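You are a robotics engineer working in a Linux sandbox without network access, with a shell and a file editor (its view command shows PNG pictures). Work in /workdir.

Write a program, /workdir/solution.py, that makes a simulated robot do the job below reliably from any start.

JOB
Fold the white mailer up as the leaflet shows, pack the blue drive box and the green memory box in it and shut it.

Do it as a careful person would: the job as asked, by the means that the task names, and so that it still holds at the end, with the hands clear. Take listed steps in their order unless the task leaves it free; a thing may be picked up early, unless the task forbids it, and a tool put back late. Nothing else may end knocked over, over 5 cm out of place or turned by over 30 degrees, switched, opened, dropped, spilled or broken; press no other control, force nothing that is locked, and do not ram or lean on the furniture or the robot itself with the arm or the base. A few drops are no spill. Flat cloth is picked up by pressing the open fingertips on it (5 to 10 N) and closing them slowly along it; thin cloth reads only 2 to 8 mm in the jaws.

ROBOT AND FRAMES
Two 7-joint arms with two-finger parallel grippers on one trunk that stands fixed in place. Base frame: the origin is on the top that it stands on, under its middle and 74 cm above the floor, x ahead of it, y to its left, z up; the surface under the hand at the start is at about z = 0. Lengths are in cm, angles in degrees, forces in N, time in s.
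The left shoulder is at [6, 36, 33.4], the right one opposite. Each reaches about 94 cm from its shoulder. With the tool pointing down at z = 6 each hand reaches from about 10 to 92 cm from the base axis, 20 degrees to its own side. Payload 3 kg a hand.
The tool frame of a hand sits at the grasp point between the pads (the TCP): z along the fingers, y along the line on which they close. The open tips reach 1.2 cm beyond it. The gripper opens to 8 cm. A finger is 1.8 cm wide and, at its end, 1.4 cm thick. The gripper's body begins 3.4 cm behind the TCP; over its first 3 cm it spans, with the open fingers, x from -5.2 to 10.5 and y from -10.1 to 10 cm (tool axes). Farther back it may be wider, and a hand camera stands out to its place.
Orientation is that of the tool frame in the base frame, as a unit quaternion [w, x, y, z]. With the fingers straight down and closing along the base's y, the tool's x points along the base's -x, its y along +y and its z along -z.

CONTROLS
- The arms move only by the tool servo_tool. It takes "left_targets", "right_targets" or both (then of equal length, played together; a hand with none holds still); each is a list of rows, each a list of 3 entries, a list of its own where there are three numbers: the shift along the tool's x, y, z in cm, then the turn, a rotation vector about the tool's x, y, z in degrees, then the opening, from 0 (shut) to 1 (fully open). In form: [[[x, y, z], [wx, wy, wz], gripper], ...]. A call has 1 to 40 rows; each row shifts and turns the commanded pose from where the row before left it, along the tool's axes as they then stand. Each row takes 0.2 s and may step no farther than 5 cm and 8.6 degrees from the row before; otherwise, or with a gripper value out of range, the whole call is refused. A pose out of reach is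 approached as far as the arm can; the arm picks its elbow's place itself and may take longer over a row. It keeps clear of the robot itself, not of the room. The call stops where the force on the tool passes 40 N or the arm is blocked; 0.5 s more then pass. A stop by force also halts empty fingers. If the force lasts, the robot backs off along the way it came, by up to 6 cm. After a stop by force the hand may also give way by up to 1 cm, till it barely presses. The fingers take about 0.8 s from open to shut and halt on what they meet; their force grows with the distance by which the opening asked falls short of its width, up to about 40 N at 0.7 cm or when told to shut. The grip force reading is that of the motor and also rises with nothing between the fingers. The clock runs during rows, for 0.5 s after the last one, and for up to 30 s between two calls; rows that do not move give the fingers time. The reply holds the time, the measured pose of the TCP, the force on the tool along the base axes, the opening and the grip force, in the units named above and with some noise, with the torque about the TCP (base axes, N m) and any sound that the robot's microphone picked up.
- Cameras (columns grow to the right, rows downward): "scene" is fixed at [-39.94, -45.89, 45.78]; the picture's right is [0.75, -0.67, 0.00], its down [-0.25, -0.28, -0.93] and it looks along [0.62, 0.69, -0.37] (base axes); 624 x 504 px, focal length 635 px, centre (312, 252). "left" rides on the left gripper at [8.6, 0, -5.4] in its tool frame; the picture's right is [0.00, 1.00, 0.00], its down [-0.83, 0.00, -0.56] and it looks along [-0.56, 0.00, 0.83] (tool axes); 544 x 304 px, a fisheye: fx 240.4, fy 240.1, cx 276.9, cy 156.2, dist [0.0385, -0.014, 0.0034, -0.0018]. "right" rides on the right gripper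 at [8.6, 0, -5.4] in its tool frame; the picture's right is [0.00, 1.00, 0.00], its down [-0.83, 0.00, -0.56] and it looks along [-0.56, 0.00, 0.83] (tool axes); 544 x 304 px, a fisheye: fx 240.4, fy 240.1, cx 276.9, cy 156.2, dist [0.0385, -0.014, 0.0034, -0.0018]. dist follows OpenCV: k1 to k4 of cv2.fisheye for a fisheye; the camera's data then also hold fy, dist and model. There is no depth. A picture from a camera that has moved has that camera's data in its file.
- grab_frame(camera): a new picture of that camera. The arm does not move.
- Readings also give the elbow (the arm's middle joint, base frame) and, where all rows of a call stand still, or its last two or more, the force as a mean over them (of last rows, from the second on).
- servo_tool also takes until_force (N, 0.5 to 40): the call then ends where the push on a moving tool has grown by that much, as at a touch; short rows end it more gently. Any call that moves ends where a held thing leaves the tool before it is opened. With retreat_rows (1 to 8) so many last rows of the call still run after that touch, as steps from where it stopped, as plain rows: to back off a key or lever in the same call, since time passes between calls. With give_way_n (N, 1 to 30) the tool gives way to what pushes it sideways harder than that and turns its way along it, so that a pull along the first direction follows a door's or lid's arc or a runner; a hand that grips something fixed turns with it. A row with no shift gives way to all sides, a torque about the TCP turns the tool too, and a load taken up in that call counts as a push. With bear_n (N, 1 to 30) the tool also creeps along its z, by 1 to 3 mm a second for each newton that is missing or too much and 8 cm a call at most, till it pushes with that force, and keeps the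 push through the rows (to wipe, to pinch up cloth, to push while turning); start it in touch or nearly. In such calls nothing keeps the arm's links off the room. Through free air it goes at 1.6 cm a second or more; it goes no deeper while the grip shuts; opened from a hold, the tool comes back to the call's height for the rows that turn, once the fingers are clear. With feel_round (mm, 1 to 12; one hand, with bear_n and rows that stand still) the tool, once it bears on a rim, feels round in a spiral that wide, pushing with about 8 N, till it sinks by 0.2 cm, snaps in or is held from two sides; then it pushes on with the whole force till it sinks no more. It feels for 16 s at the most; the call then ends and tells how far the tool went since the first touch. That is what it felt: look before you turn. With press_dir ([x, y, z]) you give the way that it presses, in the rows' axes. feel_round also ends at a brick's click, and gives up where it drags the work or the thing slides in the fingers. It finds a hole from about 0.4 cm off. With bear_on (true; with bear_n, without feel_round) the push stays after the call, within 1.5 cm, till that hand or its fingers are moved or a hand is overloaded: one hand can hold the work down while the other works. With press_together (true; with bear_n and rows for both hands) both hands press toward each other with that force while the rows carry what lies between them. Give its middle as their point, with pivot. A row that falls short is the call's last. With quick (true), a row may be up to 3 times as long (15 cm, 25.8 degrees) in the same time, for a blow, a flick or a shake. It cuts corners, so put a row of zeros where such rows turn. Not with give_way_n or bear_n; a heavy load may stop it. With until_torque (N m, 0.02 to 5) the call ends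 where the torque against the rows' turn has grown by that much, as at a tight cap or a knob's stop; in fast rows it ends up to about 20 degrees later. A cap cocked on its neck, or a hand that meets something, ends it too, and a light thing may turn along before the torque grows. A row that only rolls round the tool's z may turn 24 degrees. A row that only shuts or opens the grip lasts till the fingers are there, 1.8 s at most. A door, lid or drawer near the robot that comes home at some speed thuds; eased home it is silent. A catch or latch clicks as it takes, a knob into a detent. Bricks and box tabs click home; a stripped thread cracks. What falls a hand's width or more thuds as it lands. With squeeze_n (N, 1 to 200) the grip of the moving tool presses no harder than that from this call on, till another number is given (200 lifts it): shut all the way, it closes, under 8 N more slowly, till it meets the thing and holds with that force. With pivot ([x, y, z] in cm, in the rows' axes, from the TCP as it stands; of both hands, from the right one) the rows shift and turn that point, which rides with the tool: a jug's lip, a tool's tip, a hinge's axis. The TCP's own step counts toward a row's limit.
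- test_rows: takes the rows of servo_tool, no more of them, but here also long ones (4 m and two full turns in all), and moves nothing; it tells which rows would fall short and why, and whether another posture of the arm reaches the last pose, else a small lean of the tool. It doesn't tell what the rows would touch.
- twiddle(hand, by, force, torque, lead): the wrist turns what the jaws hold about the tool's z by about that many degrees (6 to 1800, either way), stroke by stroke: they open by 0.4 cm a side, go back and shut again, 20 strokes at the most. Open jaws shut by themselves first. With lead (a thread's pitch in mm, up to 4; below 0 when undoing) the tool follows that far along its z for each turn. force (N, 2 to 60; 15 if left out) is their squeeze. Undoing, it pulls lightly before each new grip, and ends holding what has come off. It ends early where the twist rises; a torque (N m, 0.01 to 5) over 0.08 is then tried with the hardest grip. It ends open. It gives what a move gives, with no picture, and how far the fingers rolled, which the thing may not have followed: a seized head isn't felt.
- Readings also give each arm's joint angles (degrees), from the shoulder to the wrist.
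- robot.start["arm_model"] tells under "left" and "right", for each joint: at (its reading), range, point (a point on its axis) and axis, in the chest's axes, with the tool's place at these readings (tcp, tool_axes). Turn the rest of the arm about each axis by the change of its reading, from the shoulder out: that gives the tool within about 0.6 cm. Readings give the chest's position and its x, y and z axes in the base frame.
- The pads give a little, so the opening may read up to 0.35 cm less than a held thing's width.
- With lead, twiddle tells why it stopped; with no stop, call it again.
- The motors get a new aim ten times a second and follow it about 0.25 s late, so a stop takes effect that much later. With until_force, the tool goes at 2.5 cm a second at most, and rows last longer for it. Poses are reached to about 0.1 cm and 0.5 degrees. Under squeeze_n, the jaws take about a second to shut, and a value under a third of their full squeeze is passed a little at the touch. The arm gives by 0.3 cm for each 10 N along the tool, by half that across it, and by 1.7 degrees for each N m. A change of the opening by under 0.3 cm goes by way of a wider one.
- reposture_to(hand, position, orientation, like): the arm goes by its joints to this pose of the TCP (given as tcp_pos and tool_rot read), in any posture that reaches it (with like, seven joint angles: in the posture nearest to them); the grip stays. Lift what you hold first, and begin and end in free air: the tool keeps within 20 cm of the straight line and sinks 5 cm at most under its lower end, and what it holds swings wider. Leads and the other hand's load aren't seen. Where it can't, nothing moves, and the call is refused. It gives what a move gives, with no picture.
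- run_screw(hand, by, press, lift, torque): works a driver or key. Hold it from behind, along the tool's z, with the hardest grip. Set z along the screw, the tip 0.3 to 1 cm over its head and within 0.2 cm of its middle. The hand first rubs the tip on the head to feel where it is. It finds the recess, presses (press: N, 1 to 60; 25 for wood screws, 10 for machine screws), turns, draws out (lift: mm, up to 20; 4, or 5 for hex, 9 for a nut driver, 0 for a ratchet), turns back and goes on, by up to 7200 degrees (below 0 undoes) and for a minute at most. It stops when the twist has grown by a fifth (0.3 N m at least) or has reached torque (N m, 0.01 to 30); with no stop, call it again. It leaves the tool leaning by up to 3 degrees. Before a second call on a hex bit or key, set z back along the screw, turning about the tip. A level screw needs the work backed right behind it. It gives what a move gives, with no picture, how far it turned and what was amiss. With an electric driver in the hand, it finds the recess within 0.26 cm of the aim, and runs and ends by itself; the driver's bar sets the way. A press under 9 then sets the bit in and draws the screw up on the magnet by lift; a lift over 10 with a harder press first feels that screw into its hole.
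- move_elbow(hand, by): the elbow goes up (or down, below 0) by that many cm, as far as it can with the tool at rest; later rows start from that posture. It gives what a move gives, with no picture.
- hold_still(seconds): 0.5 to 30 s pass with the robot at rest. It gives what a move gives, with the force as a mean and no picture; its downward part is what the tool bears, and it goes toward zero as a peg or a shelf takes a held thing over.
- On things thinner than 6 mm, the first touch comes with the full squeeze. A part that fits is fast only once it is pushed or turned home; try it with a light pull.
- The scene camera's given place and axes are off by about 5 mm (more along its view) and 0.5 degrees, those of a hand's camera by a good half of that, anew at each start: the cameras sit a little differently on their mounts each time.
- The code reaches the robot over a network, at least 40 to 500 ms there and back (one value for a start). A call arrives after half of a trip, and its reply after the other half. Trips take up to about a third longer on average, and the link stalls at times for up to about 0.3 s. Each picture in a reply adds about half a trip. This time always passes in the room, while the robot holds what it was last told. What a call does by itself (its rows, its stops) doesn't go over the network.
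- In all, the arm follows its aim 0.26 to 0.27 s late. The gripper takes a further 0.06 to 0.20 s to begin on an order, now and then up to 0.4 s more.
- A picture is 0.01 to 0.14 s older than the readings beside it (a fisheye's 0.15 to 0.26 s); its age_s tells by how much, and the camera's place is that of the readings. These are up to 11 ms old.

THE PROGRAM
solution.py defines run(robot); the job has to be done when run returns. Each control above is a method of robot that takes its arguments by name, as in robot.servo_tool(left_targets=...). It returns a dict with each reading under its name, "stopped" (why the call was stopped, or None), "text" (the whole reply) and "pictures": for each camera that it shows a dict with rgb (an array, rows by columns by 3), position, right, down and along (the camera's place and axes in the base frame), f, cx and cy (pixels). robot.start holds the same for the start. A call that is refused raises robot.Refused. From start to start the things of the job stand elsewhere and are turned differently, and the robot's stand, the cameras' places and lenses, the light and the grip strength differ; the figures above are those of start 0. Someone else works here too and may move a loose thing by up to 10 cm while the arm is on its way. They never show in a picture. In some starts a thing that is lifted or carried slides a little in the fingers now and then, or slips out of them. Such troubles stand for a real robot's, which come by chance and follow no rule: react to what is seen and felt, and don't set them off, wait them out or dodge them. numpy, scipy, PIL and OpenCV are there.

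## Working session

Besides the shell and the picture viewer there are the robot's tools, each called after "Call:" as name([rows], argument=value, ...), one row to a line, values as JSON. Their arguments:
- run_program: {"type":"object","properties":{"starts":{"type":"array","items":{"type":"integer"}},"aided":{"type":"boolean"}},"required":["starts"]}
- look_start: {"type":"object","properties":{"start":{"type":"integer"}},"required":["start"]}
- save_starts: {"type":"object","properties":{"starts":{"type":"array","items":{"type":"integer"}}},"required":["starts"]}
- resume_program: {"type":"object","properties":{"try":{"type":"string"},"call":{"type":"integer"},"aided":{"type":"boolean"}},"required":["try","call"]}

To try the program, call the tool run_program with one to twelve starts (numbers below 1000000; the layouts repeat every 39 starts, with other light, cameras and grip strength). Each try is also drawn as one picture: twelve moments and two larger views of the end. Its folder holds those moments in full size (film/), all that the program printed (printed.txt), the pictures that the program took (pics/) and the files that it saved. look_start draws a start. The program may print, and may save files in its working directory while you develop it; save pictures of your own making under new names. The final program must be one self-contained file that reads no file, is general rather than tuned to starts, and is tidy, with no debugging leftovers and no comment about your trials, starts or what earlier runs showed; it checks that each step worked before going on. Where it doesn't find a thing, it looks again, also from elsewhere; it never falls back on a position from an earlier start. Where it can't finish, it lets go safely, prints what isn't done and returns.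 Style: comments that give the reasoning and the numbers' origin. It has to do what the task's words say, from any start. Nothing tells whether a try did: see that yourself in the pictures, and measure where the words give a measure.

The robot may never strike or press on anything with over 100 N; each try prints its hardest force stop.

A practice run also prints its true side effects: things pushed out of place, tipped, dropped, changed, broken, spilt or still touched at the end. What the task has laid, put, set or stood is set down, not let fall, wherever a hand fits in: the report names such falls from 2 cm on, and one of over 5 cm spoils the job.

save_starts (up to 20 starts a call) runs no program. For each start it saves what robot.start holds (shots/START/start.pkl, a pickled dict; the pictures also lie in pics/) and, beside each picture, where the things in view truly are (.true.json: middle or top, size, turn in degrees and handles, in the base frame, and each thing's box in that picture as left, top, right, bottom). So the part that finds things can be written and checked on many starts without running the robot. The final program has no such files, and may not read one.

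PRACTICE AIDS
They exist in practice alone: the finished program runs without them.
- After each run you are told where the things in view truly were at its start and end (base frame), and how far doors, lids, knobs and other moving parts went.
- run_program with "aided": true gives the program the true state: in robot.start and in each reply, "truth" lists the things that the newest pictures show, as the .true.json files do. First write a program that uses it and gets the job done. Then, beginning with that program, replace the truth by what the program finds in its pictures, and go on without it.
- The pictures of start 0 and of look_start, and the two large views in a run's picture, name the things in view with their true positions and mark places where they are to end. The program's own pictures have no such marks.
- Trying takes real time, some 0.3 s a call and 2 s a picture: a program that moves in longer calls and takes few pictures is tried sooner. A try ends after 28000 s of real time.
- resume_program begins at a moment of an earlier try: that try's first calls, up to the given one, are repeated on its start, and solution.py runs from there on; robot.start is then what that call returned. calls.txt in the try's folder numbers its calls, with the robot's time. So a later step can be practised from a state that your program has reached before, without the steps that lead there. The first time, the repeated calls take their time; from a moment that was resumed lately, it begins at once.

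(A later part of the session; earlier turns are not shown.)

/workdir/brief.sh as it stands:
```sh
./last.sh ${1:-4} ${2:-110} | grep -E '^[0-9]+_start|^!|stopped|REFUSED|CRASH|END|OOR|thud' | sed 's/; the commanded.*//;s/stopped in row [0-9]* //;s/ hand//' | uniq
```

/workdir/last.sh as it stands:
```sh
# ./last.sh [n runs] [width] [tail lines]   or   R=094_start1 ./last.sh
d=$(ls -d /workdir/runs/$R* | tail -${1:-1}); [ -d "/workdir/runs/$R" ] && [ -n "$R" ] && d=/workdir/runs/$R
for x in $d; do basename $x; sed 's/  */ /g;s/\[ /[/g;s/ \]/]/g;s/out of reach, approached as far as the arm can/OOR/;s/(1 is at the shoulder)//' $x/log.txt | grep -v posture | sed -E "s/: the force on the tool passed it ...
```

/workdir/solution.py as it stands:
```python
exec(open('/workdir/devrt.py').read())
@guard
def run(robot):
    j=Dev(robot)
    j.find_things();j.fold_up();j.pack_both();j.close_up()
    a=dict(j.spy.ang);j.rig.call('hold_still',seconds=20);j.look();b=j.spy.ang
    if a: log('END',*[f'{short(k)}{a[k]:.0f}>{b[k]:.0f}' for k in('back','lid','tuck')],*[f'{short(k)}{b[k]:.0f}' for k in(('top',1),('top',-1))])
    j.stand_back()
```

Call:
run_program(starts=[1129,1130,1131,1132,1133,1134,1135,1136,1137,1138,1139,1140], aided=true)

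```text
start 1129: the program ran to its end; ended at 999 s after 328 calls; force stops 2, the hardest at 40 N; side effects: none; picture: runs/145_start1129/film.png
truly, at the start (base frame, cm): white mailer middle [21.1, 6.5, 0.2], turned 111.0 degrees; blue drive box middle [28.4, -33.5, 0.8], turned -17.0 degrees; white mailer inside top [20.7, 6.3, 0.3], turned 111.0 degrees; green memory box middle [28.4, 27.3, 0.8], turned -2.0 degrees; white mailer left inner wall middle [27.5, -10.7, 0.2], turned to 0.0 degrees (shut 90.0, open 0.0); white mailer left front ear middle [32.6, -0.8, 0.2], turned to -0.0 degrees (shut 90.0, open 0.0); white mailer left wall top middle [26.4, -7.6, 0.2], turned to 0.0 degrees (shut 90.0, open 0.0); white mailer left outer wall middle [25.2, -4.6, 0.2], turned to -0.0 degrees (shut 90.0, open 0.0); white mailer right front ear middle [24.9, 19.5, 0.2], turned to -0.0 degrees (shut 90.0, open 0.0); white mailer front wall middle [28.9, 9.4, 0.2], turned to 0.0 degrees (shut 90.0, open 0.0); white mailer left back ear middle [17.2, -6.6, 0.2], turned to 0.0 degrees (shut 90.0, open 0.0)
truly, at the end (base frame, cm): white mailer left wall top middle [23.4, -17.0, 6.1], turned to 84.7 degrees (shut 90.0, open 0.0); white mailer left outer wall middle [23.3, -17.3, 3.1], turned to 89.5 degrees (shut 90.0, open 0.0); white mailer left lid wing middle [23.8, -16.3, 3.8], turned to 89.8 degrees (shut 90.0, open 0.0); white mailer left inner wall middle [23.6, -16.7, 3.2], turned to 94.5 degrees (shut 90.0, open 0.0)
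truly, parts that move: white mailer left inner wall turns from 90 (shut) to 0 (open) degrees: 0 at the start, 0 to 111.3 on the way, 94.5 at the end; white mailer left front ear turns from 90 (shut) to 0 (open) degrees: -0 at the start, -0 to 142.3 on the way, 89.4 at the end; white mailer left wall top turns from 90 (shut) to 0 (open) degrees: 0 at the start, -0.8 to 90 on the way, 84.7 at the end; white mailer left outer wall turns from 90 (shut) to 0 (open) degrees: -0 at the start, -0 to 90.1 on the way, 89.5 at the end; white mailer right front ear turns from 90 (shut) to 0 (open) degrees: -0 at the start, -0 to 145.7 on the way, 89.4 at the end; white mailer front wall turns from 90 (shut) to 0 (open) degrees: 0 at the start, -0.2 to 86.7 on the way, 84 at the end; white mailer left back ear turns from 90 (shut) to 0 (open) degrees: 0 at the start, 0 to 146.8 on the way, 89.5 at the end; white mailer right inner wall turns from 90 (shut) to 0 (open) degrees: 0 at the start, -1.1 to 102.2 on the way, 89.7 at the end

start 1130: the program ran to its end; ended at 1092 s after 372 calls; force stops 0; side effects: none; picture: runs/145_start1130/film.png
truly, at the start (base frame, cm): white mailer middle [12.8, 14.6, 0.2], turned -78.0 degrees; blue drive box middle [31.8, 48.7, 0.8], turned 89.0 degrees; white mailer inside top [13.2, 14.7, 0.3], turned -78.0 degrees; green memory box middle [12.5, -17.7, 0.8], turned 125.0 degrees; mailer leaflet middle [50.0, 16.8, 13.3], turned -88.0 degrees; insulating tape middle [66.0, -21.0, 1.0], turned -90.0 degrees; white mailer tuck flap middle [36.6, 19.7, 0.2], turned to -0.0 degrees (shut 90.0, open 0.0); white mailer right lid wing middle [31.1, 8.5, 0.2], turned to 0.0 degrees (shut 90.0, open 0.0); white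 mailer left lid wing middle [26.9, 27.7, 0.2], turned to 0.0 degrees (shut 90.0, open 0.0); white mailer lid middle [29.0, 18.1, 0.2], turned to -0.0 degrees (shut 90.0, open 0.0)
truly, at the end (base frame, cm): white mailer left wall top middle [26.2, -18.1, 6.1], turned to 89.4 degrees (shut 90.0, open 0.0); white mailer left outer wall middle [26.3, -18.5, 3.1], turned to 89.5 degrees (shut 90.0, open 0.0); white mailer left lid wing middle [25.9, -17.2, 3.8], turned to 94.5 degrees (shut 90.0, open 0.0); white mailer left inner wall middle [26.1, -17.8, 3.2], turned to 89.9 degrees (shut 90.0, open 0.0); mailer leaflet middle [50.0, 16.8, 13.3], turned -88.0 degrees
truly, parts that move: white mailer tuck flap turns from 90 (shut) to 0 (open) degrees: -0 at the start, -0 to 101.3 on the way, 89.4 at the end; white mailer right lid wing turns from 90 (shut) to 0 (open) degrees: 0 at the start, 0 to 160.7 on the way, 92.4 at the end; white mailer left lid wing turns from 90 (shut) to 0 (open) degrees: 0 at the start, 0 to 164.6 on the way, 94.5 at the end; white mailer lid turns from 90 (shut) to 0 (open) degrees: -0 at the start, -0.9 to 89.8 on the way, 89.8 at the end; white mailer left back ear turns from 90 (shut) to 0 (open) degrees: 0 at the start, 0 to 143.2 on the way, 89.5 at the end; white mailer left inner wall turns from 90 (shut) to 0 (open) degrees: 0 at the start, 0 to 111.2 on the way, 89.9 at the end; white mailer left wall top turns from 90 (shut) to 0 (open) degrees: 0 at the start, -0.6 to 90.7 on the way, 89.4 at the end; white mailer back wall turns from 90 (shut) to 0 (open) degrees: -0 at the start, -0 to 91.3 on the way, 91.3 at the end

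start 1131: the program ran to its end; ended at 1034 s after 366 calls; force stops 0; side effects: none; picture: runs/145_start1131/film.png
truly, at the start (base frame, cm): white mailer middle [13.5, 19.3, 0.2], turned -109.0 degrees; blue drive box middle [24.1, 49.5, 0.8], turned 151.0 degrees; white mailer inside top [13.9, 19.2, 0.3], turned -109.0 degrees; green memory box middle [25.5, -16.9, 0.8], turned 48.0 degrees; mailer leaflet middle [51.2, 16.1, 13.3], turned -82.0 degrees; white mailer tuck flap middle [36.5, 11.5, 0.2], turned to -0.0 degrees (shut 90.0, open 0.0); white mailer right lid wing middle [26.0, 4.6, 0.2], turned to 0.0 degrees (shut 90.0, open 0.0); white mailer lid middle [29.1, 14.0, 0.2], turned to -0.0 degrees (shut 90.0, open 0.0); white mailer left lid wing middle [32.4, 23.3, 0.2], turned to 0.0 degrees (shut 90.0, open 0.0); insulating tape middle [66.0, -21.0, 1.0], turned -90.0 degrees
truly, at the end (base frame, cm): white mailer left wall top middle [26.1, -18.2, 6.1], turned to 90.1 degrees (shut 90.0, open 0.0); white mailer left outer wall middle [26.2, -18.5, 3.1], turned to 89.5 degrees (shut 90.0, open 0.0); white mailer left lid wing middle [25.9, -17.2, 3.9], turned to 95.2 degrees (shut 90.0, open 0.0); white mailer left inner wall middle [26.0, -17.8, 3.2], turned to 89.2 degrees (shut 90.0, open 0.0); mailer leaflet middle [51.2, 16.1, 13.3], turned -82.0 degrees
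truly, parts that move: white mailer tuck flap turns from 90 (shut) to 0 (open) degrees: -0 at the start, -0 to 102.2 on the way, 90 at the end; white mailer right lid wing turns from 90 (shut) to 0 (open) degrees: 0 at the start, 0 to 159.1 on the way, 91.5 at the end; white mailer lid turns from 90 (shut) to 0 (open) degrees: -0 at the start, -1 to 89.1 on the way, 89.1 at the end; white mailer left lid wing turns from 90 (shut) to 0 (open) degrees: 0 at the start, -1.2 to 165.6 on the way, 95.2 at the end; white mailer left inner wall turns from 90 (shut) to 0 (open) degrees: 0 at the start, 0 to 108.8 on the way, 89.2 at the end; white mailer left wall top turns from 90 (shut) to 0 (open) degrees: 0 at the start, -0.7 to 91.3 on the way, 90.1 at the end; white mailer left back ear turns from 90 (shut) to 0 (open) degrees: 0 at the start, 0 to 143.3 on the way, 89.5 at the end; white mailer left outer wall turns from 90 (shut) to 0 (open) degrees: -0 at the start, -0 to 90.4 on the way, 89.5 at the end

start 1132: the program ran to its end; ended at 941 s after 315 calls; force stops 0; side effects: none; picture: runs/145_start1132/film.png
truly, at the start (base frame, cm): white mailer middle [28.5, -1.3, 0.2], turned 86.0 degrees; blue drive box middle [25.2, -33.9, 0.8], turned 27.0 degrees; white mailer inside top [28.1, -1.3, 0.3], turned 86.0 degrees; green memory box middle [11.7, 19.9, 0.8], turned 70.0 degrees; white mailer left front ear middle [36.0, -12.7, 0.2], turned to -0.0 degrees (shut 90.0, open 0.0); white mailer left inner wall middle [27.2, -19.6, 0.2], turned to 0.0 degrees (shut 90.0, open 0.0); white mailer left wall top middle [27.5, -16.4, 0.2], turned to 0.0 degrees (shut 90.0, open 0.0); white mailer right front ear middle [37.5, 8.9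, 0.2], turned to -0.0 degrees (shut 90.0, open 0.0); white mailer left outer wall middle [27.7, -13.1, 0.2], turned to -0.0 degrees (shut 90.0, open 0.0); white mailer front wall middle [36.8, -1.9, 0.2], turned to 0.0 degrees (shut 90.0, open 0.0); white mailer right inner wall middle [29.8, 16.9, 0.2], turned to 0.0 degrees (shut 90.0, open 0.0); white mailer right wall top middle [29.6, 13.7, 0.2], turned to 0.0 degrees (shut 90.0, open 0.0); white mailer right outer wall middle [29.4, 10.4, 0.2], turned to -0.0 degrees (shut 90.0, open 0.0); white mailer left back ear middle [19.6, -11.6, 0.2], turned to 0.0 degrees (shut 90.0, open 0.0)
truly, at the end (base frame, cm): white mailer middle [28.5, -9.4, 0.2], turned 61.0 degrees; white mailer left wall top middle [24.4, -16.9, 6.1], turned to 86.0 degrees (shut 90.0, open 0.0); white mailer left outer wall middle [24.2, -17.1, 3.1], turned to 89.5 degrees (shut 90.0, open 0.0); white mailer left lid wing middle [24.8, -16.1, 3.9], turned to 92.9 degrees (shut 90.0, open 0.0); white mailer left inner wall middle [24.5, -16.5, 3.2], turned to 93.3 degrees (shut 90.0, open 0.0)
truly, parts that move: white mailer left front ear turns from 90 (shut) to 0 (open) degrees: -0 at the start, -0 to 145.1 on the way, 89.4 at the end; white mailer left inner wall turns from 90 (shut) to 0 (open) degrees: 0 at the start, 0 to 109.9 on the way, 93.3 at the end; white mailer left wall top turns from 90 (shut) to 0 (open) degrees: 0 at the start, -0.8 to 90.6 on the way, 86 at the end; white mailer right front ear turns from 90 (shut) to 0 (open) degrees: -0 at the start, -0.1 to 143.1 on the way, 89.4 at the end; white mailer left outer wall turns from 90 (shut) to 0 (open) degrees: -0 at the start, -0 to 90.5 on the way, 89.5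 at the end; white mailer front wall turns from 90 (shut) to 0 (open) degrees: 0 at the start, -0.2 to 86.7 on the way, 83.9 at the end; white mailer right inner wall turns from 90 (shut) to 0 (open) degrees: 0 at the start, 0 to 109.5 on the way, 89.8 at the end; white mailer right wall top turns from 90 (shut) to 0 (open) degrees: 0 at the start, 0 to 97.1 on the way, 89.5 at the end

start 1133: the program ran to its end; ended at 1202 s after 448 calls; force stops 6, the hardest at 40 N; side effects: none; picture: runs/145_start1133/film.png
truly, at the start (base frame, cm): white mailer middle [8.0, 16.6, 0.2], turned -52.0 degrees; blue drive box middle [24.2, 47.7, 0.8], turned 112.0 degrees; green memory box middle [16.5, -11.6, 0.8], turned 101.0 degrees; insulating tape middle [61.0, -16.0, 1.0], turned -90.0 degrees; mailer leaflet middle [45.6, 26.5, 13.3], turned -76.0 degrees; mug middle [58.0, -30.0, 4.8], turned -50.0 degrees
truly, at the end (base frame, cm): mailer leaflet middle [45.6, 26.5, 13.3], turned -76.0 degrees; white mailer left wall top middle [26.2, -18.3, 6.1], turned to 88.7 degrees (shut 90.0, open 0.0); white mailer left outer wall middle [26.2, -18.6, 3.1], turned to 89.5 degrees (shut 90.0, open 0.0); white mailer left lid wing middle [26.0, -17.4, 4.0], turned to 91.7 degrees (shut 90.0, open 0.0); white mailer left inner wall middle [26.1, -17.9, 3.2], turned to 90.6 degrees (shut 90.0, open 0.0); mug middle [58.0, -30.0, 4.8], turned -50.0 degrees
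truly, parts that move: white mailer tuck flap turns from 90 (shut) to 0 (open) degrees: -0 at the start, -0 to 99.2 on the way, 90.7 at the end; white mailer left lid wing turns from 90 (shut) to 0 (open) degrees: 0 at the start, -0.7 to 159.6 on the way, 91.7 at the end; white mailer lid turns from 90 (shut) to 0 (open) degrees: -0 at the start, -2.5 to 88.1 on the way, 88.1 at the end; white mailer right lid wing turns from 90 (shut) to 0 (open) degrees: 0 at the start, 0 to 164.6 on the way, 94.7 at the end; white mailer right back ear turns from 90 (shut) to 0 (open) degrees: 0 at the start, 0 to 142 on the way, 89.5 at the end; white mailer back wall turns from 90 (shut) to 0 (open) degrees: -0 at the start, -0.1 to 91.3 on the way, 91.3 at the end; white mailer right outer wall turns from 90 (shut) to 0 (open) degrees: -0 at the start, -0 to 90.3 on the way, 89.5 at the end; white mailer right wall top turns from 90 (shut) to 0 (open) degrees: 0 at the start, 0 to 98.8 on the way, 88.2 at the end

start 1134: the program ran to its end; ended at 950 s after 349 calls; force stops 2, the hardest at 45 N; side effects: none; picture: runs/145_start1134/film.png
truly, at the start (base frame, cm): white mailer middle [13.5, -18.7, 0.2], turned -68.0 degrees; blue drive box middle [15.6, 10.7, 0.8], turned -64.0 degrees; white mailer inside top [13.8, -18.6, 0.3], turned -68.0 degrees; green memory box middle [22.6, -54.2, 0.8], turned -149.0 degrees; mailer leaflet middle [56.3, -14.2, 13.3], turned -97.0 degrees; white mailer right inner wall middle [20.2, -35.8, 0.2], turned to 0.0 degrees (shut 90.0, open 0.0); white mailer right wall top middle [19.0, -32.8, 0.2], turned to 0.0 degrees (shut 90.0, open 0.0); white mailer right back ear middle [25.1, -25.8, 0.2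], turned to 0.0 degrees (shut 90.0, open 0.0); white mailer right outer wall middle [17.8, -29.7, 0.2], turned to -0.0 degrees (shut 90.0, open 0.0); white mailer tuck flap middle [36.1, -9.8, 0.2], turned to -0.0 degrees (shut 90.0, open 0.0); white mailer right lid wing middle [32.5, -21.8, 0.2], turned to 0.0 degrees (shut 90.0, open 0.0); white mailer right front ear middle [9.8, -31.8, 0.2], turned to -0.0 degrees (shut 90.0, open 0.0); white mailer lid middle [28.9, -12.6, 0.2], turned to -0.0 degrees (shut 90.0, open 0.0); mug middle [63.0, -65.0, 4.8], turned -50.0 degrees; white mailer left lid wing middle [25.3, -3.5, 0.2], turned to 0.0 degrees (shut 90.0, open 0.0); insulating tape middle [66.0, -51.0, 1.0], turned -90.0 degrees
truly, at the end (base frame, cm): white mailer left wall top middle [23.8, -17.5, 6.1], turned to 85.6 degrees (shut 90.0, open 0.0); white mailer left lid wing middle [24.3, -16.7, 4.0], turned to 90.9 degrees (shut 90.0, open 0.0); white mailer left outer wall middle [23.7, -17.7, 3.1], turned to 89.5 degrees (shut 90.0, open 0.0); white mailer left inner wall middle [24.0, -17.1, 3.2], turned to 93.7 degrees (shut 90.0, open 0.0)
truly, parts that move: white mailer right inner wall turns from 90 (shut) to 0 (open) degrees: 0 at the start, 0 to 108 on the way, 90 at the end; white mailer right wall top turns from 90 (shut) to 0 (open) degrees: 0 at the start, 0 to 98.7 on the way, 89.3 at the end; white mailer right back ear turns from 90 (shut) to 0 (open) degrees: 0 at the start, 0 to 142.7 on the way, 89.5 at the end; white mailer right outer wall turns from 90 (shut) to 0 (open) degrees: -0 at the start, -0 to 90.4 on the way, 89.5 at the end; white mailer tuck flap turns from 90 (shut) to 0 (open) degrees: -0 at the start,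 -0 to 100.3 on the way, 90.7 at the end; white mailer right lid wing turns from 90 (shut) to 0 (open) degrees: 0 at the start, 0 to 159.4 on the way, 91.6 at the end; white mailer right front ear turns from 90 (shut) to 0 (open) degrees: -0 at the start, -0 to 142.7 on the way, 89.4 at the end; white mailer lid turns from 90 (shut) to 0 (open) degrees: -0 at the start, -2.3 to 88.1 on the way, 88.1 at the end

start 1135: the program ran to its end; ended at 1040 s after 355 calls; force stops 0; side effects: none; picture: runs/145_start1135/film.png
truly, at the start (base frame, cm): white mailer middle [8.1, -15.8, 0.2], turned -90.0 degrees; blue drive box middle [23.2, 14.7, 0.8], turned 58.0 degrees; white mailer inside top [8.5, -15.8, 0.3], turned -90.0 degrees; green memory box middle [25.0, -37.7, 0.8], turned 111.0 degrees; mailer leaflet middle [52.1, -8.4, 13.3], turned -91.0 degrees; white mailer tuck flap middle [32.4, -15.9, 0.2], turned to -0.0 degrees (shut 90.0, open 0.0); white mailer left lid wing middle [24.7, -6.0, 0.2], turned to 0.0 degrees (shut 90.0, open 0.0); white mailer lid middle [24.6, -15.8, 0.2], turned to -0.0 degrees (shut 90.0, open 0.0); insulating tape middle [66.0, -41.0, 1.0], turned -90.0 degrees; white mailer right lid wing middle [24.6, -25.7, 0.2], turned to 0.0 degrees (shut 90.0, open 0.0)
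truly, at the end (base frame, cm): white mailer left wall top middle [26.1, -18.3, 6.1], turned to 88.9 degrees (shut 90.0, open 0.0); white mailer left outer wall middle [26.2, -18.6, 3.1], turned to 89.5 degrees (shut 90.0, open 0.0); white mailer left lid wing middle [26.0, -17.4, 3.9], turned to 92.2 degrees (shut 90.0, open 0.0); white mailer left inner wall middle [26.0, -17.9, 3.2], turned to 90.4 degrees (shut 90.0, open 0.0)
truly, parts that move: white mailer tuck flap turns from 90 (shut) to 0 (open) degrees: -0 at the start, -0 to 99.6 on the way, 90.7 at the end; white mailer left lid wing turns from 90 (shut) to 0 (open) degrees: 0 at the start, -1 to 160.5 on the way, 92.2 at the end; white mailer lid turns from 90 (shut) to 0 (open) degrees: -0 at the start, -1.5 to 88.2 on the way, 88.2 at the end; white mailer right lid wing turns from 90 (shut) to 0 (open) degrees: 0 at the start, 0 to 156 on the way, 89.7 at the end; white mailer right back ear turns from 90 (shut) to 0 (open) degrees: 0 at the start, -0.1 to 144.3 on the way, 89.5 at the end; white mailer right inner wall turns from 90 (shut) to 0 (open) degrees: 0 at the start, 0 to 107.3 on the way, 91 at the end; white mailer left inner wall turns from 90 (shut) to 0 (open) degrees: 0 at the start, 0 to 109.1 on the way, 90.4 at the end; white mailer left wall top turns from 90 (shut) to 0 (open) degrees: 0 at the start, -0.7 to 90.2 on the way, 88.9 at the end

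start 1136: the program ran to its end; ended at 1184 s after 378 calls; force stops 0; side effects: none; picture: runs/145_start1136/film.png
truly, at the start (base frame, cm): white mailer middle [13.9, -13.8, 0.2], turned -97.0 degrees; blue drive box middle [13.0, 21.9, 0.8], turned 15.0 degrees; white mailer inside top [14.3, -13.8, 0.3], turned -97.0 degrees; green memory box middle [28.5, -46.8, 0.8], turned -138.0 degrees; mailer leaflet middle [50.7, -22.5, 13.3], turned -93.0 degrees; white mailer tuck flap middle [38.1, -16.7, 0.2], turned to -0.0 degrees (shut 90.0, open 0.0); white mailer left lid wing middle [31.6, -6.0, 0.2], turned to 0.0 degrees (shut 90.0, open 0.0); white mailer lid middle [30.4, -15.7, 0.2], turned to -0.0 degrees (shut 90.0, open 0.0); white mailer left back ear middle [23.4, -4.0, 0.2], turned to 0.0 degrees (shut 90.0, open 0.0); white mailer back wall middle [22.2, -14.8, 0.2], turned to -0.0 degrees (shut 90.0, open 0.0); white mailer right lid wing middle [29.3, -25.5, 0.2], turned to 0.0 degrees (shut 90.0, open 0.0); white mailer left outer wall middle [15.3, -2.1, 0.2], turned to -0.0 degrees (shut 90.0, open 0.0); white mailer left wall top middle [15.7, 1.2, 0.2], turned to 0.0 degrees (shut 90.0, open 0.0); white mailer left inner wall middle [16.1, 4.4, 0.2], turned to 0.0 degrees (shut 90.0, open 0.0); white mailer right back ear middle [20.8, -25.5, 0.2], turned to 0.0 degrees (shut 90.0, open 0.0)
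truly, at the end (base frame, cm): mailer leaflet middle [50.7, -22.5, 13.3], turned -93.0 degrees; white mailer left wall top middle [23.5, -17.4, 6.1], turned to 84.6 degrees (shut 90.0, open 0.0); white mailer left lid wing middle [24.0, -16.6, 3.9], turned to 92.2 degrees (shut 90.0, open 0.0); white mailer left outer wall middle [23.4, -17.7, 3.1], turned to 89.5 degrees (shut 90.0, open 0.0); white mailer left inner wall middle [23.7, -17.1, 3.2], turned to 94.7 degrees (shut 90.0, open 0.0)
truly, parts that move: white mailer tuck flap turns from 90 (shut) to 0 (open) degrees: -0 at the start, -0 to 101.5 on the way, 90.5 at the end; white mailer left lid wing turns from 90 (shut) to 0 (open) degrees: 0 at the start, -0.4 to 159.8 on the way, 92.2 at the end; white mailer lid turns from 90 (shut) to 0 (open) degrees: -0 at the start, -2.1 to 88.5 on the way, 88.4 at the end; white mailer left back ear turns from 90 (shut) to 0 (open) degrees: 0 at the start, 0 to 144.5 on the way, 89.5 at the end; white mailer back wall turns from 90 (shut) to 0 (open) degrees: -0 at the start, -0 to 91.3 on the way, 91.2 at the end; white mailer right lid wing turns from 90 (shut) to 0 (open) degrees: 0 at the start, 0 to 155.1 on the way, 89.6 at the end; white mailer left outer wall turns from 90 (shut) to 0 (open) degrees: -0 at the start, -0 to 90.4 on the way, 89.5 at the end; white mailer left wall top turns from 90 (shut) to 0 (open) degrees: 0 at the start, -0.7 to 90.4 on the way, 84.6 at the end

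start 1137: the program ran to its end; ended at 1155 s after 341 calls; force stops 0; side effects: none; picture: runs/145_start1137/film.png
truly, at the start (base frame, cm): white mailer middle [19.0, 1.6, 0.2], turned 76.0 degrees; blue drive box middle [25.8, -23.5, 0.8], turned -108.0 degrees; white mailer inside top [18.6, 1.7, 0.3], turned 76.0 degrees; green memory box middle [25.4, 30.7, 0.8], turned 142.0 degrees; white mailer left front ear middle [24.4, -10.9, 0.2], turned to -0.0 degrees (shut 90.0, open 0.0); white mailer front wall middle [27.1, -0.4, 0.2], turned to 0.0 degrees (shut 90.0, open 0.0); white mailer right front ear middle [29.6, 10.2, 0.2], turned to -0.0 degrees (shut 90.0, open 0.0); white mailer left outer wall middle [16.2, -9.8, 0.2], turned to -0.0 degrees (shut 90.0, open 0.0)
truly, at the end (base frame, cm): white mailer left wall top middle [23.6, -17.5, 6.1], turned to 86.1 degrees (shut 90.0, open 0.0); white mailer left front ear middle [26.5, -19.1, 3.2], turned to 89.4 degrees (shut 90.0, open 0.0); white mailer left lid wing middle [24.1, -16.7, 3.9], turned to 93.0 degrees (shut 90.0, open 0.0); white mailer left outer wall middle [23.4, -17.7, 3.1], turned to 89.5 degrees (shut 90.0, open 0.0); white mailer left inner wall middle [23.8, -17.1, 3.2], turned to 93.2 degrees (shut 90.0, open 0.0)
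truly, parts that move: white mailer left front ear turns from 90 (shut) to 0 (open) degrees: -0 at the start, -0 to 146.5 on the way, 89.4 at the end; white mailer front wall turns from 90 (shut) to 0 (open) degrees: 0 at the start, -0.5 to 87.6 on the way, 84.1 at the end; white mailer right front ear turns from 90 (shut) to 0 (open) degrees: -0 at the start, -0 to 143.5 on the way, 89.4 at the end; white mailer left outer wall turns from 90 (shut) to 0 (open) degrees: -0 at the start, -0.1 to 90.4 on the way, 89.5 at the end; white mailer right inner wall turns from 90 (shut) to 0 (open) degrees: 0 at the start, 0 to 108 on the way, 89.3 at the end; white mailer right wall top turns from 90 (shut) to 0 (open) degrees: 0 at the start, 0 to 98.1 on the way, 90.1 at the end; white mailer right outer wall turns from 90 (shut) to 0 (open) degrees: -0 at the start, -0 to 90.4 on the way, 89.5 at the end; white mailer right back ear turns from 90 (shut) to 0 (open) degrees: 0 at the start, 0 to 143.2 on the way, 89.5 at the end

start 1138: the program ran to its end; ended at 1061 s after 346 calls; force stops 0; side effects: none; picture: runs/145_start1138/film.png
truly, at the start (base frame, cm): white mailer middle [24.1, 0.5, 0.2], turned 78.0 degrees; blue drive box middle [31.8, -32.2, 0.8], turned -137.0 degrees; white mailer inside top [23.7, 0.6, 0.3], turned 78.0 degrees; green memory box middle [26.2, 37.4, 0.8], turned 153.0 degrees; white mailer right front ear middle [34.5, 9.4, 0.2], turned to -0.0 degrees (shut 90.0, open 0.0); white mailer right inner wall middle [28.1, 18.4, 0.2], turned to 0.0 degrees (shut 90.0, open 0.0); white mailer right wall top middle [27.4, 15.3, 0.2], turned to 0.0 degrees (shut 90.0, open 0.0); white mailer right outer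 wall middle [26.7, 12.1, 0.2], turned to -0.0 degrees (shut 90.0, open 0.0); white mailer left front ear middle [29.8, -11.8, 0.2], turned to -0.0 degrees (shut 90.0, open 0.0); white mailer front wall middle [32.2, -1.2, 0.2], turned to 0.0 degrees (shut 90.0, open 0.0); white mailer right back ear middle [18.4, 12.9, 0.2], turned to 0.0 degrees (shut 90.0, open 0.0)
truly, at the end (base frame, cm): white mailer left wall top middle [23.6, -17.3, 6.1], turned to 84.6 degrees (shut 90.0, open 0.0); white mailer left lid wing middle [24.0, -16.7, 3.9], turned to 89.7 degrees (shut 90.0, open 0.0); white mailer left outer wall middle [23.4, -17.6, 3.1], turned to 89.5 degrees (shut 90.0, open 0.0); white mailer left inner wall middle [23.7, -17.0, 3.2], turned to 94.7 degrees (shut 90.0, open 0.0)
truly, parts that move: white mailer right front ear turns from 90 (shut) to 0 (open) degrees: -0 at the start, -0 to 143.6 on the way, 89.4 at the end; white mailer right inner wall turns from 90 (shut) to 0 (open) degrees: 0 at the start, -0.9 to 109.4 on the way, 91 at the end; white mailer right wall top turns from 90 (shut) to 0 (open) degrees: 0 at the start, 0 to 97.5 on the way, 88.3 at the end; white mailer right outer wall turns from 90 (shut) to 0 (open) degrees: -0 at the start, -0 to 90.4 on the way, 89.5 at the end; white mailer left front ear turns from 90 (shut) to 0 (open) degrees: -0 at the start, -0 to 143.2 on the way, 89.4 at the end; white mailer front wall turns from 90 (shut) to 0 (open) degrees: 0 at the start, -0.2 to 86.3 on the way, 83.8 at the end; white mailer right back ear turns from 90 (shut) to 0 (open) degrees: 0 at the start, 0 to 143.1 on the way, 89.5 at the end; white mailer right lid wing turns from 90 (shut) to 0 (open) degrees: 0 at the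 start, 0 to 153.5 on the way, 88.9 at the end

start 1139: the program ran to its end; ended at 1173 s after 389 calls; force stops 1, the hardest at 40 N; side effects: none; picture: runs/145_start1139/film.png
truly, at the start (base frame, cm): white mailer middle [8.9, -17.5, 0.2], turned -74.0 degrees; blue drive box middle [20.0, 11.1, 0.8], turned -78.0 degrees; white mailer inside top [9.3, -17.3, 0.3], turned -74.0 degrees; green memory box middle [34.5, -42.1, 0.8], turned -82.0 degrees; mailer leaflet middle [48.9, -5.1, 13.3], turned -70.0 degrees; mug middle [63.0, -65.0, 4.8], turned -50.0 degrees; white mailer tuck flap middle [32.3, -10.9, 0.2], turned to -0.0 degrees (shut 90.0, open 0.0); insulating tape middle [66.0, -51.0, 1.0], turned -90.0 degrees; white mailer right inner wall middle [13.8, -35.1, 0.2], turned to 0.0 degrees (shut 90.0, open 0.0); white mailer lid middle [24.8, -13.0, 0.2], turned to -0.0 degrees (shut 90.0, open 0.0); white mailer right wall top middle [13.0, -32.0, 0.2], turned to 0.0 degrees (shut 90.0, open 0.0); white mailer right lid wing middle [27.5, -22.4, 0.2], turned to 0.0 degrees (shut 90.0, open 0.0); white mailer right back ear middle [19.7, -25.7, 0.2], turned to 0.0 degrees (shut 90.0, open 0.0); white mailer left lid wing middle [22.2, -3.5, 0.2], turned to 0.0 degrees (shut 90.0, open 0.0)
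truly, at the end (base frame, cm): white mailer middle [23.8, -10.1, 0.2], turned 102.0 degrees; white mailer left wall top middle [25.6, -18.4, 6.1], turned to 88.7 degrees (shut 90.0, open 0.0); white mailer left outer wall middle [25.7, -18.7, 3.1], turned to 89.5 degrees (shut 90.0, open 0.0); white mailer left lid wing middle [25.4, -17.5, 3.9], turned to 93.3 degrees (shut 90.0, open 0.0); white mailer left inner wall middle [25.5, -18.0, 3.2], turned to 90.6 degrees (shut 90.0, open 0.0)
truly, parts that move: white mailer tuck flap turns from 90 (shut) to 0 (open) degrees: -0 at the start, -0 to 101.2 on the way, 90.2 at the end; white mailer right inner wall turns from 90 (shut) to 0 (open) degrees: 0 at the start, 0 to 113.4 on the way, 96.2 at the end; white mailer lid turns from 90 (shut) to 0 (open) degrees: -0 at the start, -2.5 to 88.8 on the way, 88.8 at the end; white mailer right wall top turns from 90 (shut) to 0 (open) degrees: 0 at the start, 0 to 94.6 on the way, 83 at the end; white mailer right lid wing turns from 90 (shut) to 0 (open) degrees: 0 at the start, 0 to 164.3 on the way, 94.4 at the end; white mailer right back ear turns from 90 (shut) to 0 (open) degrees: 0 at the start, 0 to 144.1 on the way, 89.5 at the end; white mailer left lid wing turns from 90 (shut) to 0 (open) degrees: 0 at the start, 0 to 162.5 on the way, 93.3 at the end; white mailer right outer wall turns from 90 (shut) to 0 (open) degrees: -0 at the start, -0 to 90.4 on the way, 89.6 at the end

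start 1140: the program ran to its end; ended at 944 s after 337 calls; force stops 0; side effects: none; picture: runs/145_start1140/film.png
truly, at the start (base frame, cm): white mailer middle [25.7, -4.4, 0.2], turned 88.0 degrees; blue drive box middle [28.4, -33.6, 0.8], turned 65.0 degrees; white mailer inside top [25.3, -4.4, 0.3], turned 88.0 degrees; green memory box middle [28.6, 28.8, 0.8], turned 47.0 degrees; white mailer right front ear middle [34.4, 6.1, 0.2], turned to -0.0 degrees (shut 90.0, open 0.0); white mailer left front ear middle [33.5, -15.6, 0.2], turned to -0.0 degrees (shut 90.0, open 0.0); white mailer right inner wall middle [26.5, 13.9, 0.2], turned to 0.0 degrees (shut 90.0, open 0.0); white mailer right wall top middle [26.3, 10.6, 0.2], turned to 0.0 degrees (shut 90.0, open 0.0); white mailer front wall middle [34.1, -4.8, 0.2], turned to 0.0 degrees (shut 90.0, open 0.0); white mailer right outer wall middle [26.2, 7.3, 0.2], turned to -0.0 degrees (shut 90.0, open 0.0); white mailer left inner wall middle [25.0, -22.7, 0.2], turned to 0.0 degrees (shut 90.0, open 0.0); white mailer left wall top middle [25.2, -19.5, 0.2], turned to 0.0 degrees (shut 90.0, open 0.0); white mailer left outer wall middle [25.3, -16.2, 0.2], turned to -0.0 degrees (shut 90.0, open 0.0)
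truly, at the end (base frame, cm): white mailer left wall top middle [23.6, -17.0, 6.1], turned to 86.1 degrees (shut 90.0, open 0.0); white mailer left outer wall middle [23.4, -17.3, 3.1], turned to 89.5 degrees (shut 90.0, open 0.0); white mailer left inner wall middle [23.8, -16.6, 3.2], turned to 93.2 degrees (shut 90.0, open 0.0); white mailer left lid wing middle [23.5, -16.0, 3.8], turned to 90.0 degrees (shut 90.0, open 0.0)
truly, parts that move: white mailer right front ear turns from 90 (shut) to 0 (open) degrees: -0 at the start, -0 to 144.2 on the way, 89.4 at the end; white mailer left front ear turns from 90 (shut) to 0 (open) degrees: -0 at the start, -0 to 145.8 on the way, 89.4 at the end; white mailer right inner wall turns from 90 (shut) to 0 (open) degrees: 0 at the start, 0 to 100.8 on the way, 90.1 at the end; white mailer right wall top turns from 90 (shut) to 0 (open) degrees: 0 at the start, 0 to 98 on the way, 89.2 at the end; white mailer front wall turns from 90 (shut) to 0 (open) degrees: 0 at the start, 0 to 88.7 on the way, 84 at the end; white mailer right outer wall turns from 90 (shut) to 0 (open) degrees: -0 at the start, -0 to 90.5 on the way, 89.5 at the end; white mailer left inner wall turns from 90 (shut) to 0 (open) degrees: 0 at the start, 0 to 108.6 on the way, 93.2 at the end; white mailer left wall top turns from 90 (shut) to 0 (open) degrees: 0 at the start, -0.6 to 90.5 on the way, 86.1 at the end
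```

```bash
cd /workdir; ./brief.sh 12 | grep -v "at 40 N" | head -70
```

```text
145_start1129
END B91>91 L90>90 T90>90 rt90 lt85
145_start1130
END B91>91 L90>90 T89>89 rt88 lt89
145_start1131
END B91>91 L89>89 T90>90 rt88 lt90
145_start1132
END B91>91 L89>89 T90>90 rt90 lt86
145_start1133
! 22 setting the green box aside: the box is not in the jaws
 342>> heard: thud
 342>> (left): the held thing left the tool
! 344 packing the blue box: the box is not in the jaws
END B91>91 L88>88 T91>91 rt88 lt89
145_start1134
 240>> (right) at 45 N
! 240 packing the green box: (right) at 45 N (the rea
END B91>91 L88>88 T91>91 rt89 lt86
145_start1135
END B91>91 L88>88 T91>91 rt88 lt89
145_start1136
END B91>91 L88>88 T90>90 rt89 lt85
145_start1137
END B91>91 L88>88 T90>90 rt90 lt86
145_start1138
! 22 setting the green box aside: the box is not in the jaws
END B91>91 L88>88 T90>90 rt88 lt85
145_start1139
END B91>91 L89>89 T90>90 rt83 lt89
145_start1140
END B86>86 L95>95 T83>83 rt89 lt86
```

```bash
cd /workdir && cat build.sh && wc -l src/*.py && ls -d runs/* 2>/dev/null | tail -5; ls | head -100
```

```text
cat src/*.py > solution.py; cp solution.py final.py; python3 -m pyflakes solution.py 2>/dev/null; python3 -c "import ast;ast.parse(open('solution.py').read())"; awk 'length>110' solution.py | wc -l
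   110 src/a_head.py
    97 src/b_arm.py
    90 src/c_card.py
   188 src/d_plan.py
   157 src/e_rig.py
   340 src/f_see.py
   305 src/g_strokes.py
   265 src/h_bench.py
   326 src/i_move.py
   296 src/j_job.py
    14 src/k_run.py
  2188 total
runs/145_start1136
runs/145_start1137
runs/145_start1138
runs/145_start1139
runs/145_start1140
__pycache__
arms.py
brief.sh
build.sh
cam.py
dev.py
devrt.py
dry.sh
ed.py
final.py
full_dev.py
good1.py
ksim.py
last.sh
lay.py
mk.sh
model.py
mont.py
pics
plan.py
pv.py
runs
s2.py
search.py
shots
solution.py
src
src_123
src_134
src_139
start0
t.py
t10.py
t2.py
t3.py
t4.py
t5.py
t6.py
t7.py
t8.py
t9.py
view.py
vt.py
```

```bash
cd /workdir && sh build.sh && wc solution.py && cp solution.py good2_candidate.py && R=145_start1134 ./last.sh 1 400 | sed -n 1,5p; sed -n 225,262p runs/145_start1134/calls.txt | cut -c1-220
```

```text
0
  2188  14013 108685 solution.py
145_start1134
17 found [14. -19. -69.] [16. 11. 116.] [23. -54. 30.]
17 <transfer blue L1.6 tilt42 [16. 11. 116.] [36. 21. 90.]
43 t117 L1.6 R1.1 l21:0.31 see [13.4 -18.9 -68.5] rbe83 | 
59 t162 L1.5 see [13.4 -18.5 -68.2] lbe84 | 
225 577.9 s servo_tool
226 579.7 s servo_tool
227 580.7 s servo_tool
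228 583.4 s servo_tool
229 585.4 s servo_tool
230 586.5 s servo_tool
231 587.6 s servo_tool
232 590.7 s reposture_to
233 592.1 s reposture_to
234 595.9 s reposture_to
235 595.9 s grab_frame
236 627.1 s servo_tool
237 629.0 s reposture_to
238 630.8 s reposture_to
239 630.8 s grab_frame
240 633.7 s servo_tool
241 634.7 s servo_tool
242 636.1 s servo_tool
243 637.7 s servo_tool
244 639.5 s reposture_to
245 641.5 s reposture_to
246 641.6 s grab_frame
247 644.3 s reposture_to
248 644.3 s grab_frame
249 647.8 s servo_tool
250 651.0 s reposture_to
251 651.0 s grab_frame
252 655.5 s servo_tool
253 657.9 s servo_tool
254 660.5 s servo_tool
255 664.7 s servo_tool
256 670.3 s servo_tool
257 673.0 s reposture_to
258 673.1 s grab_frame
259 675.1 s servo_tool
260 680.1 s reposture_to
261 683.0 s reposture_to
262 683.0 s grab_frame
```

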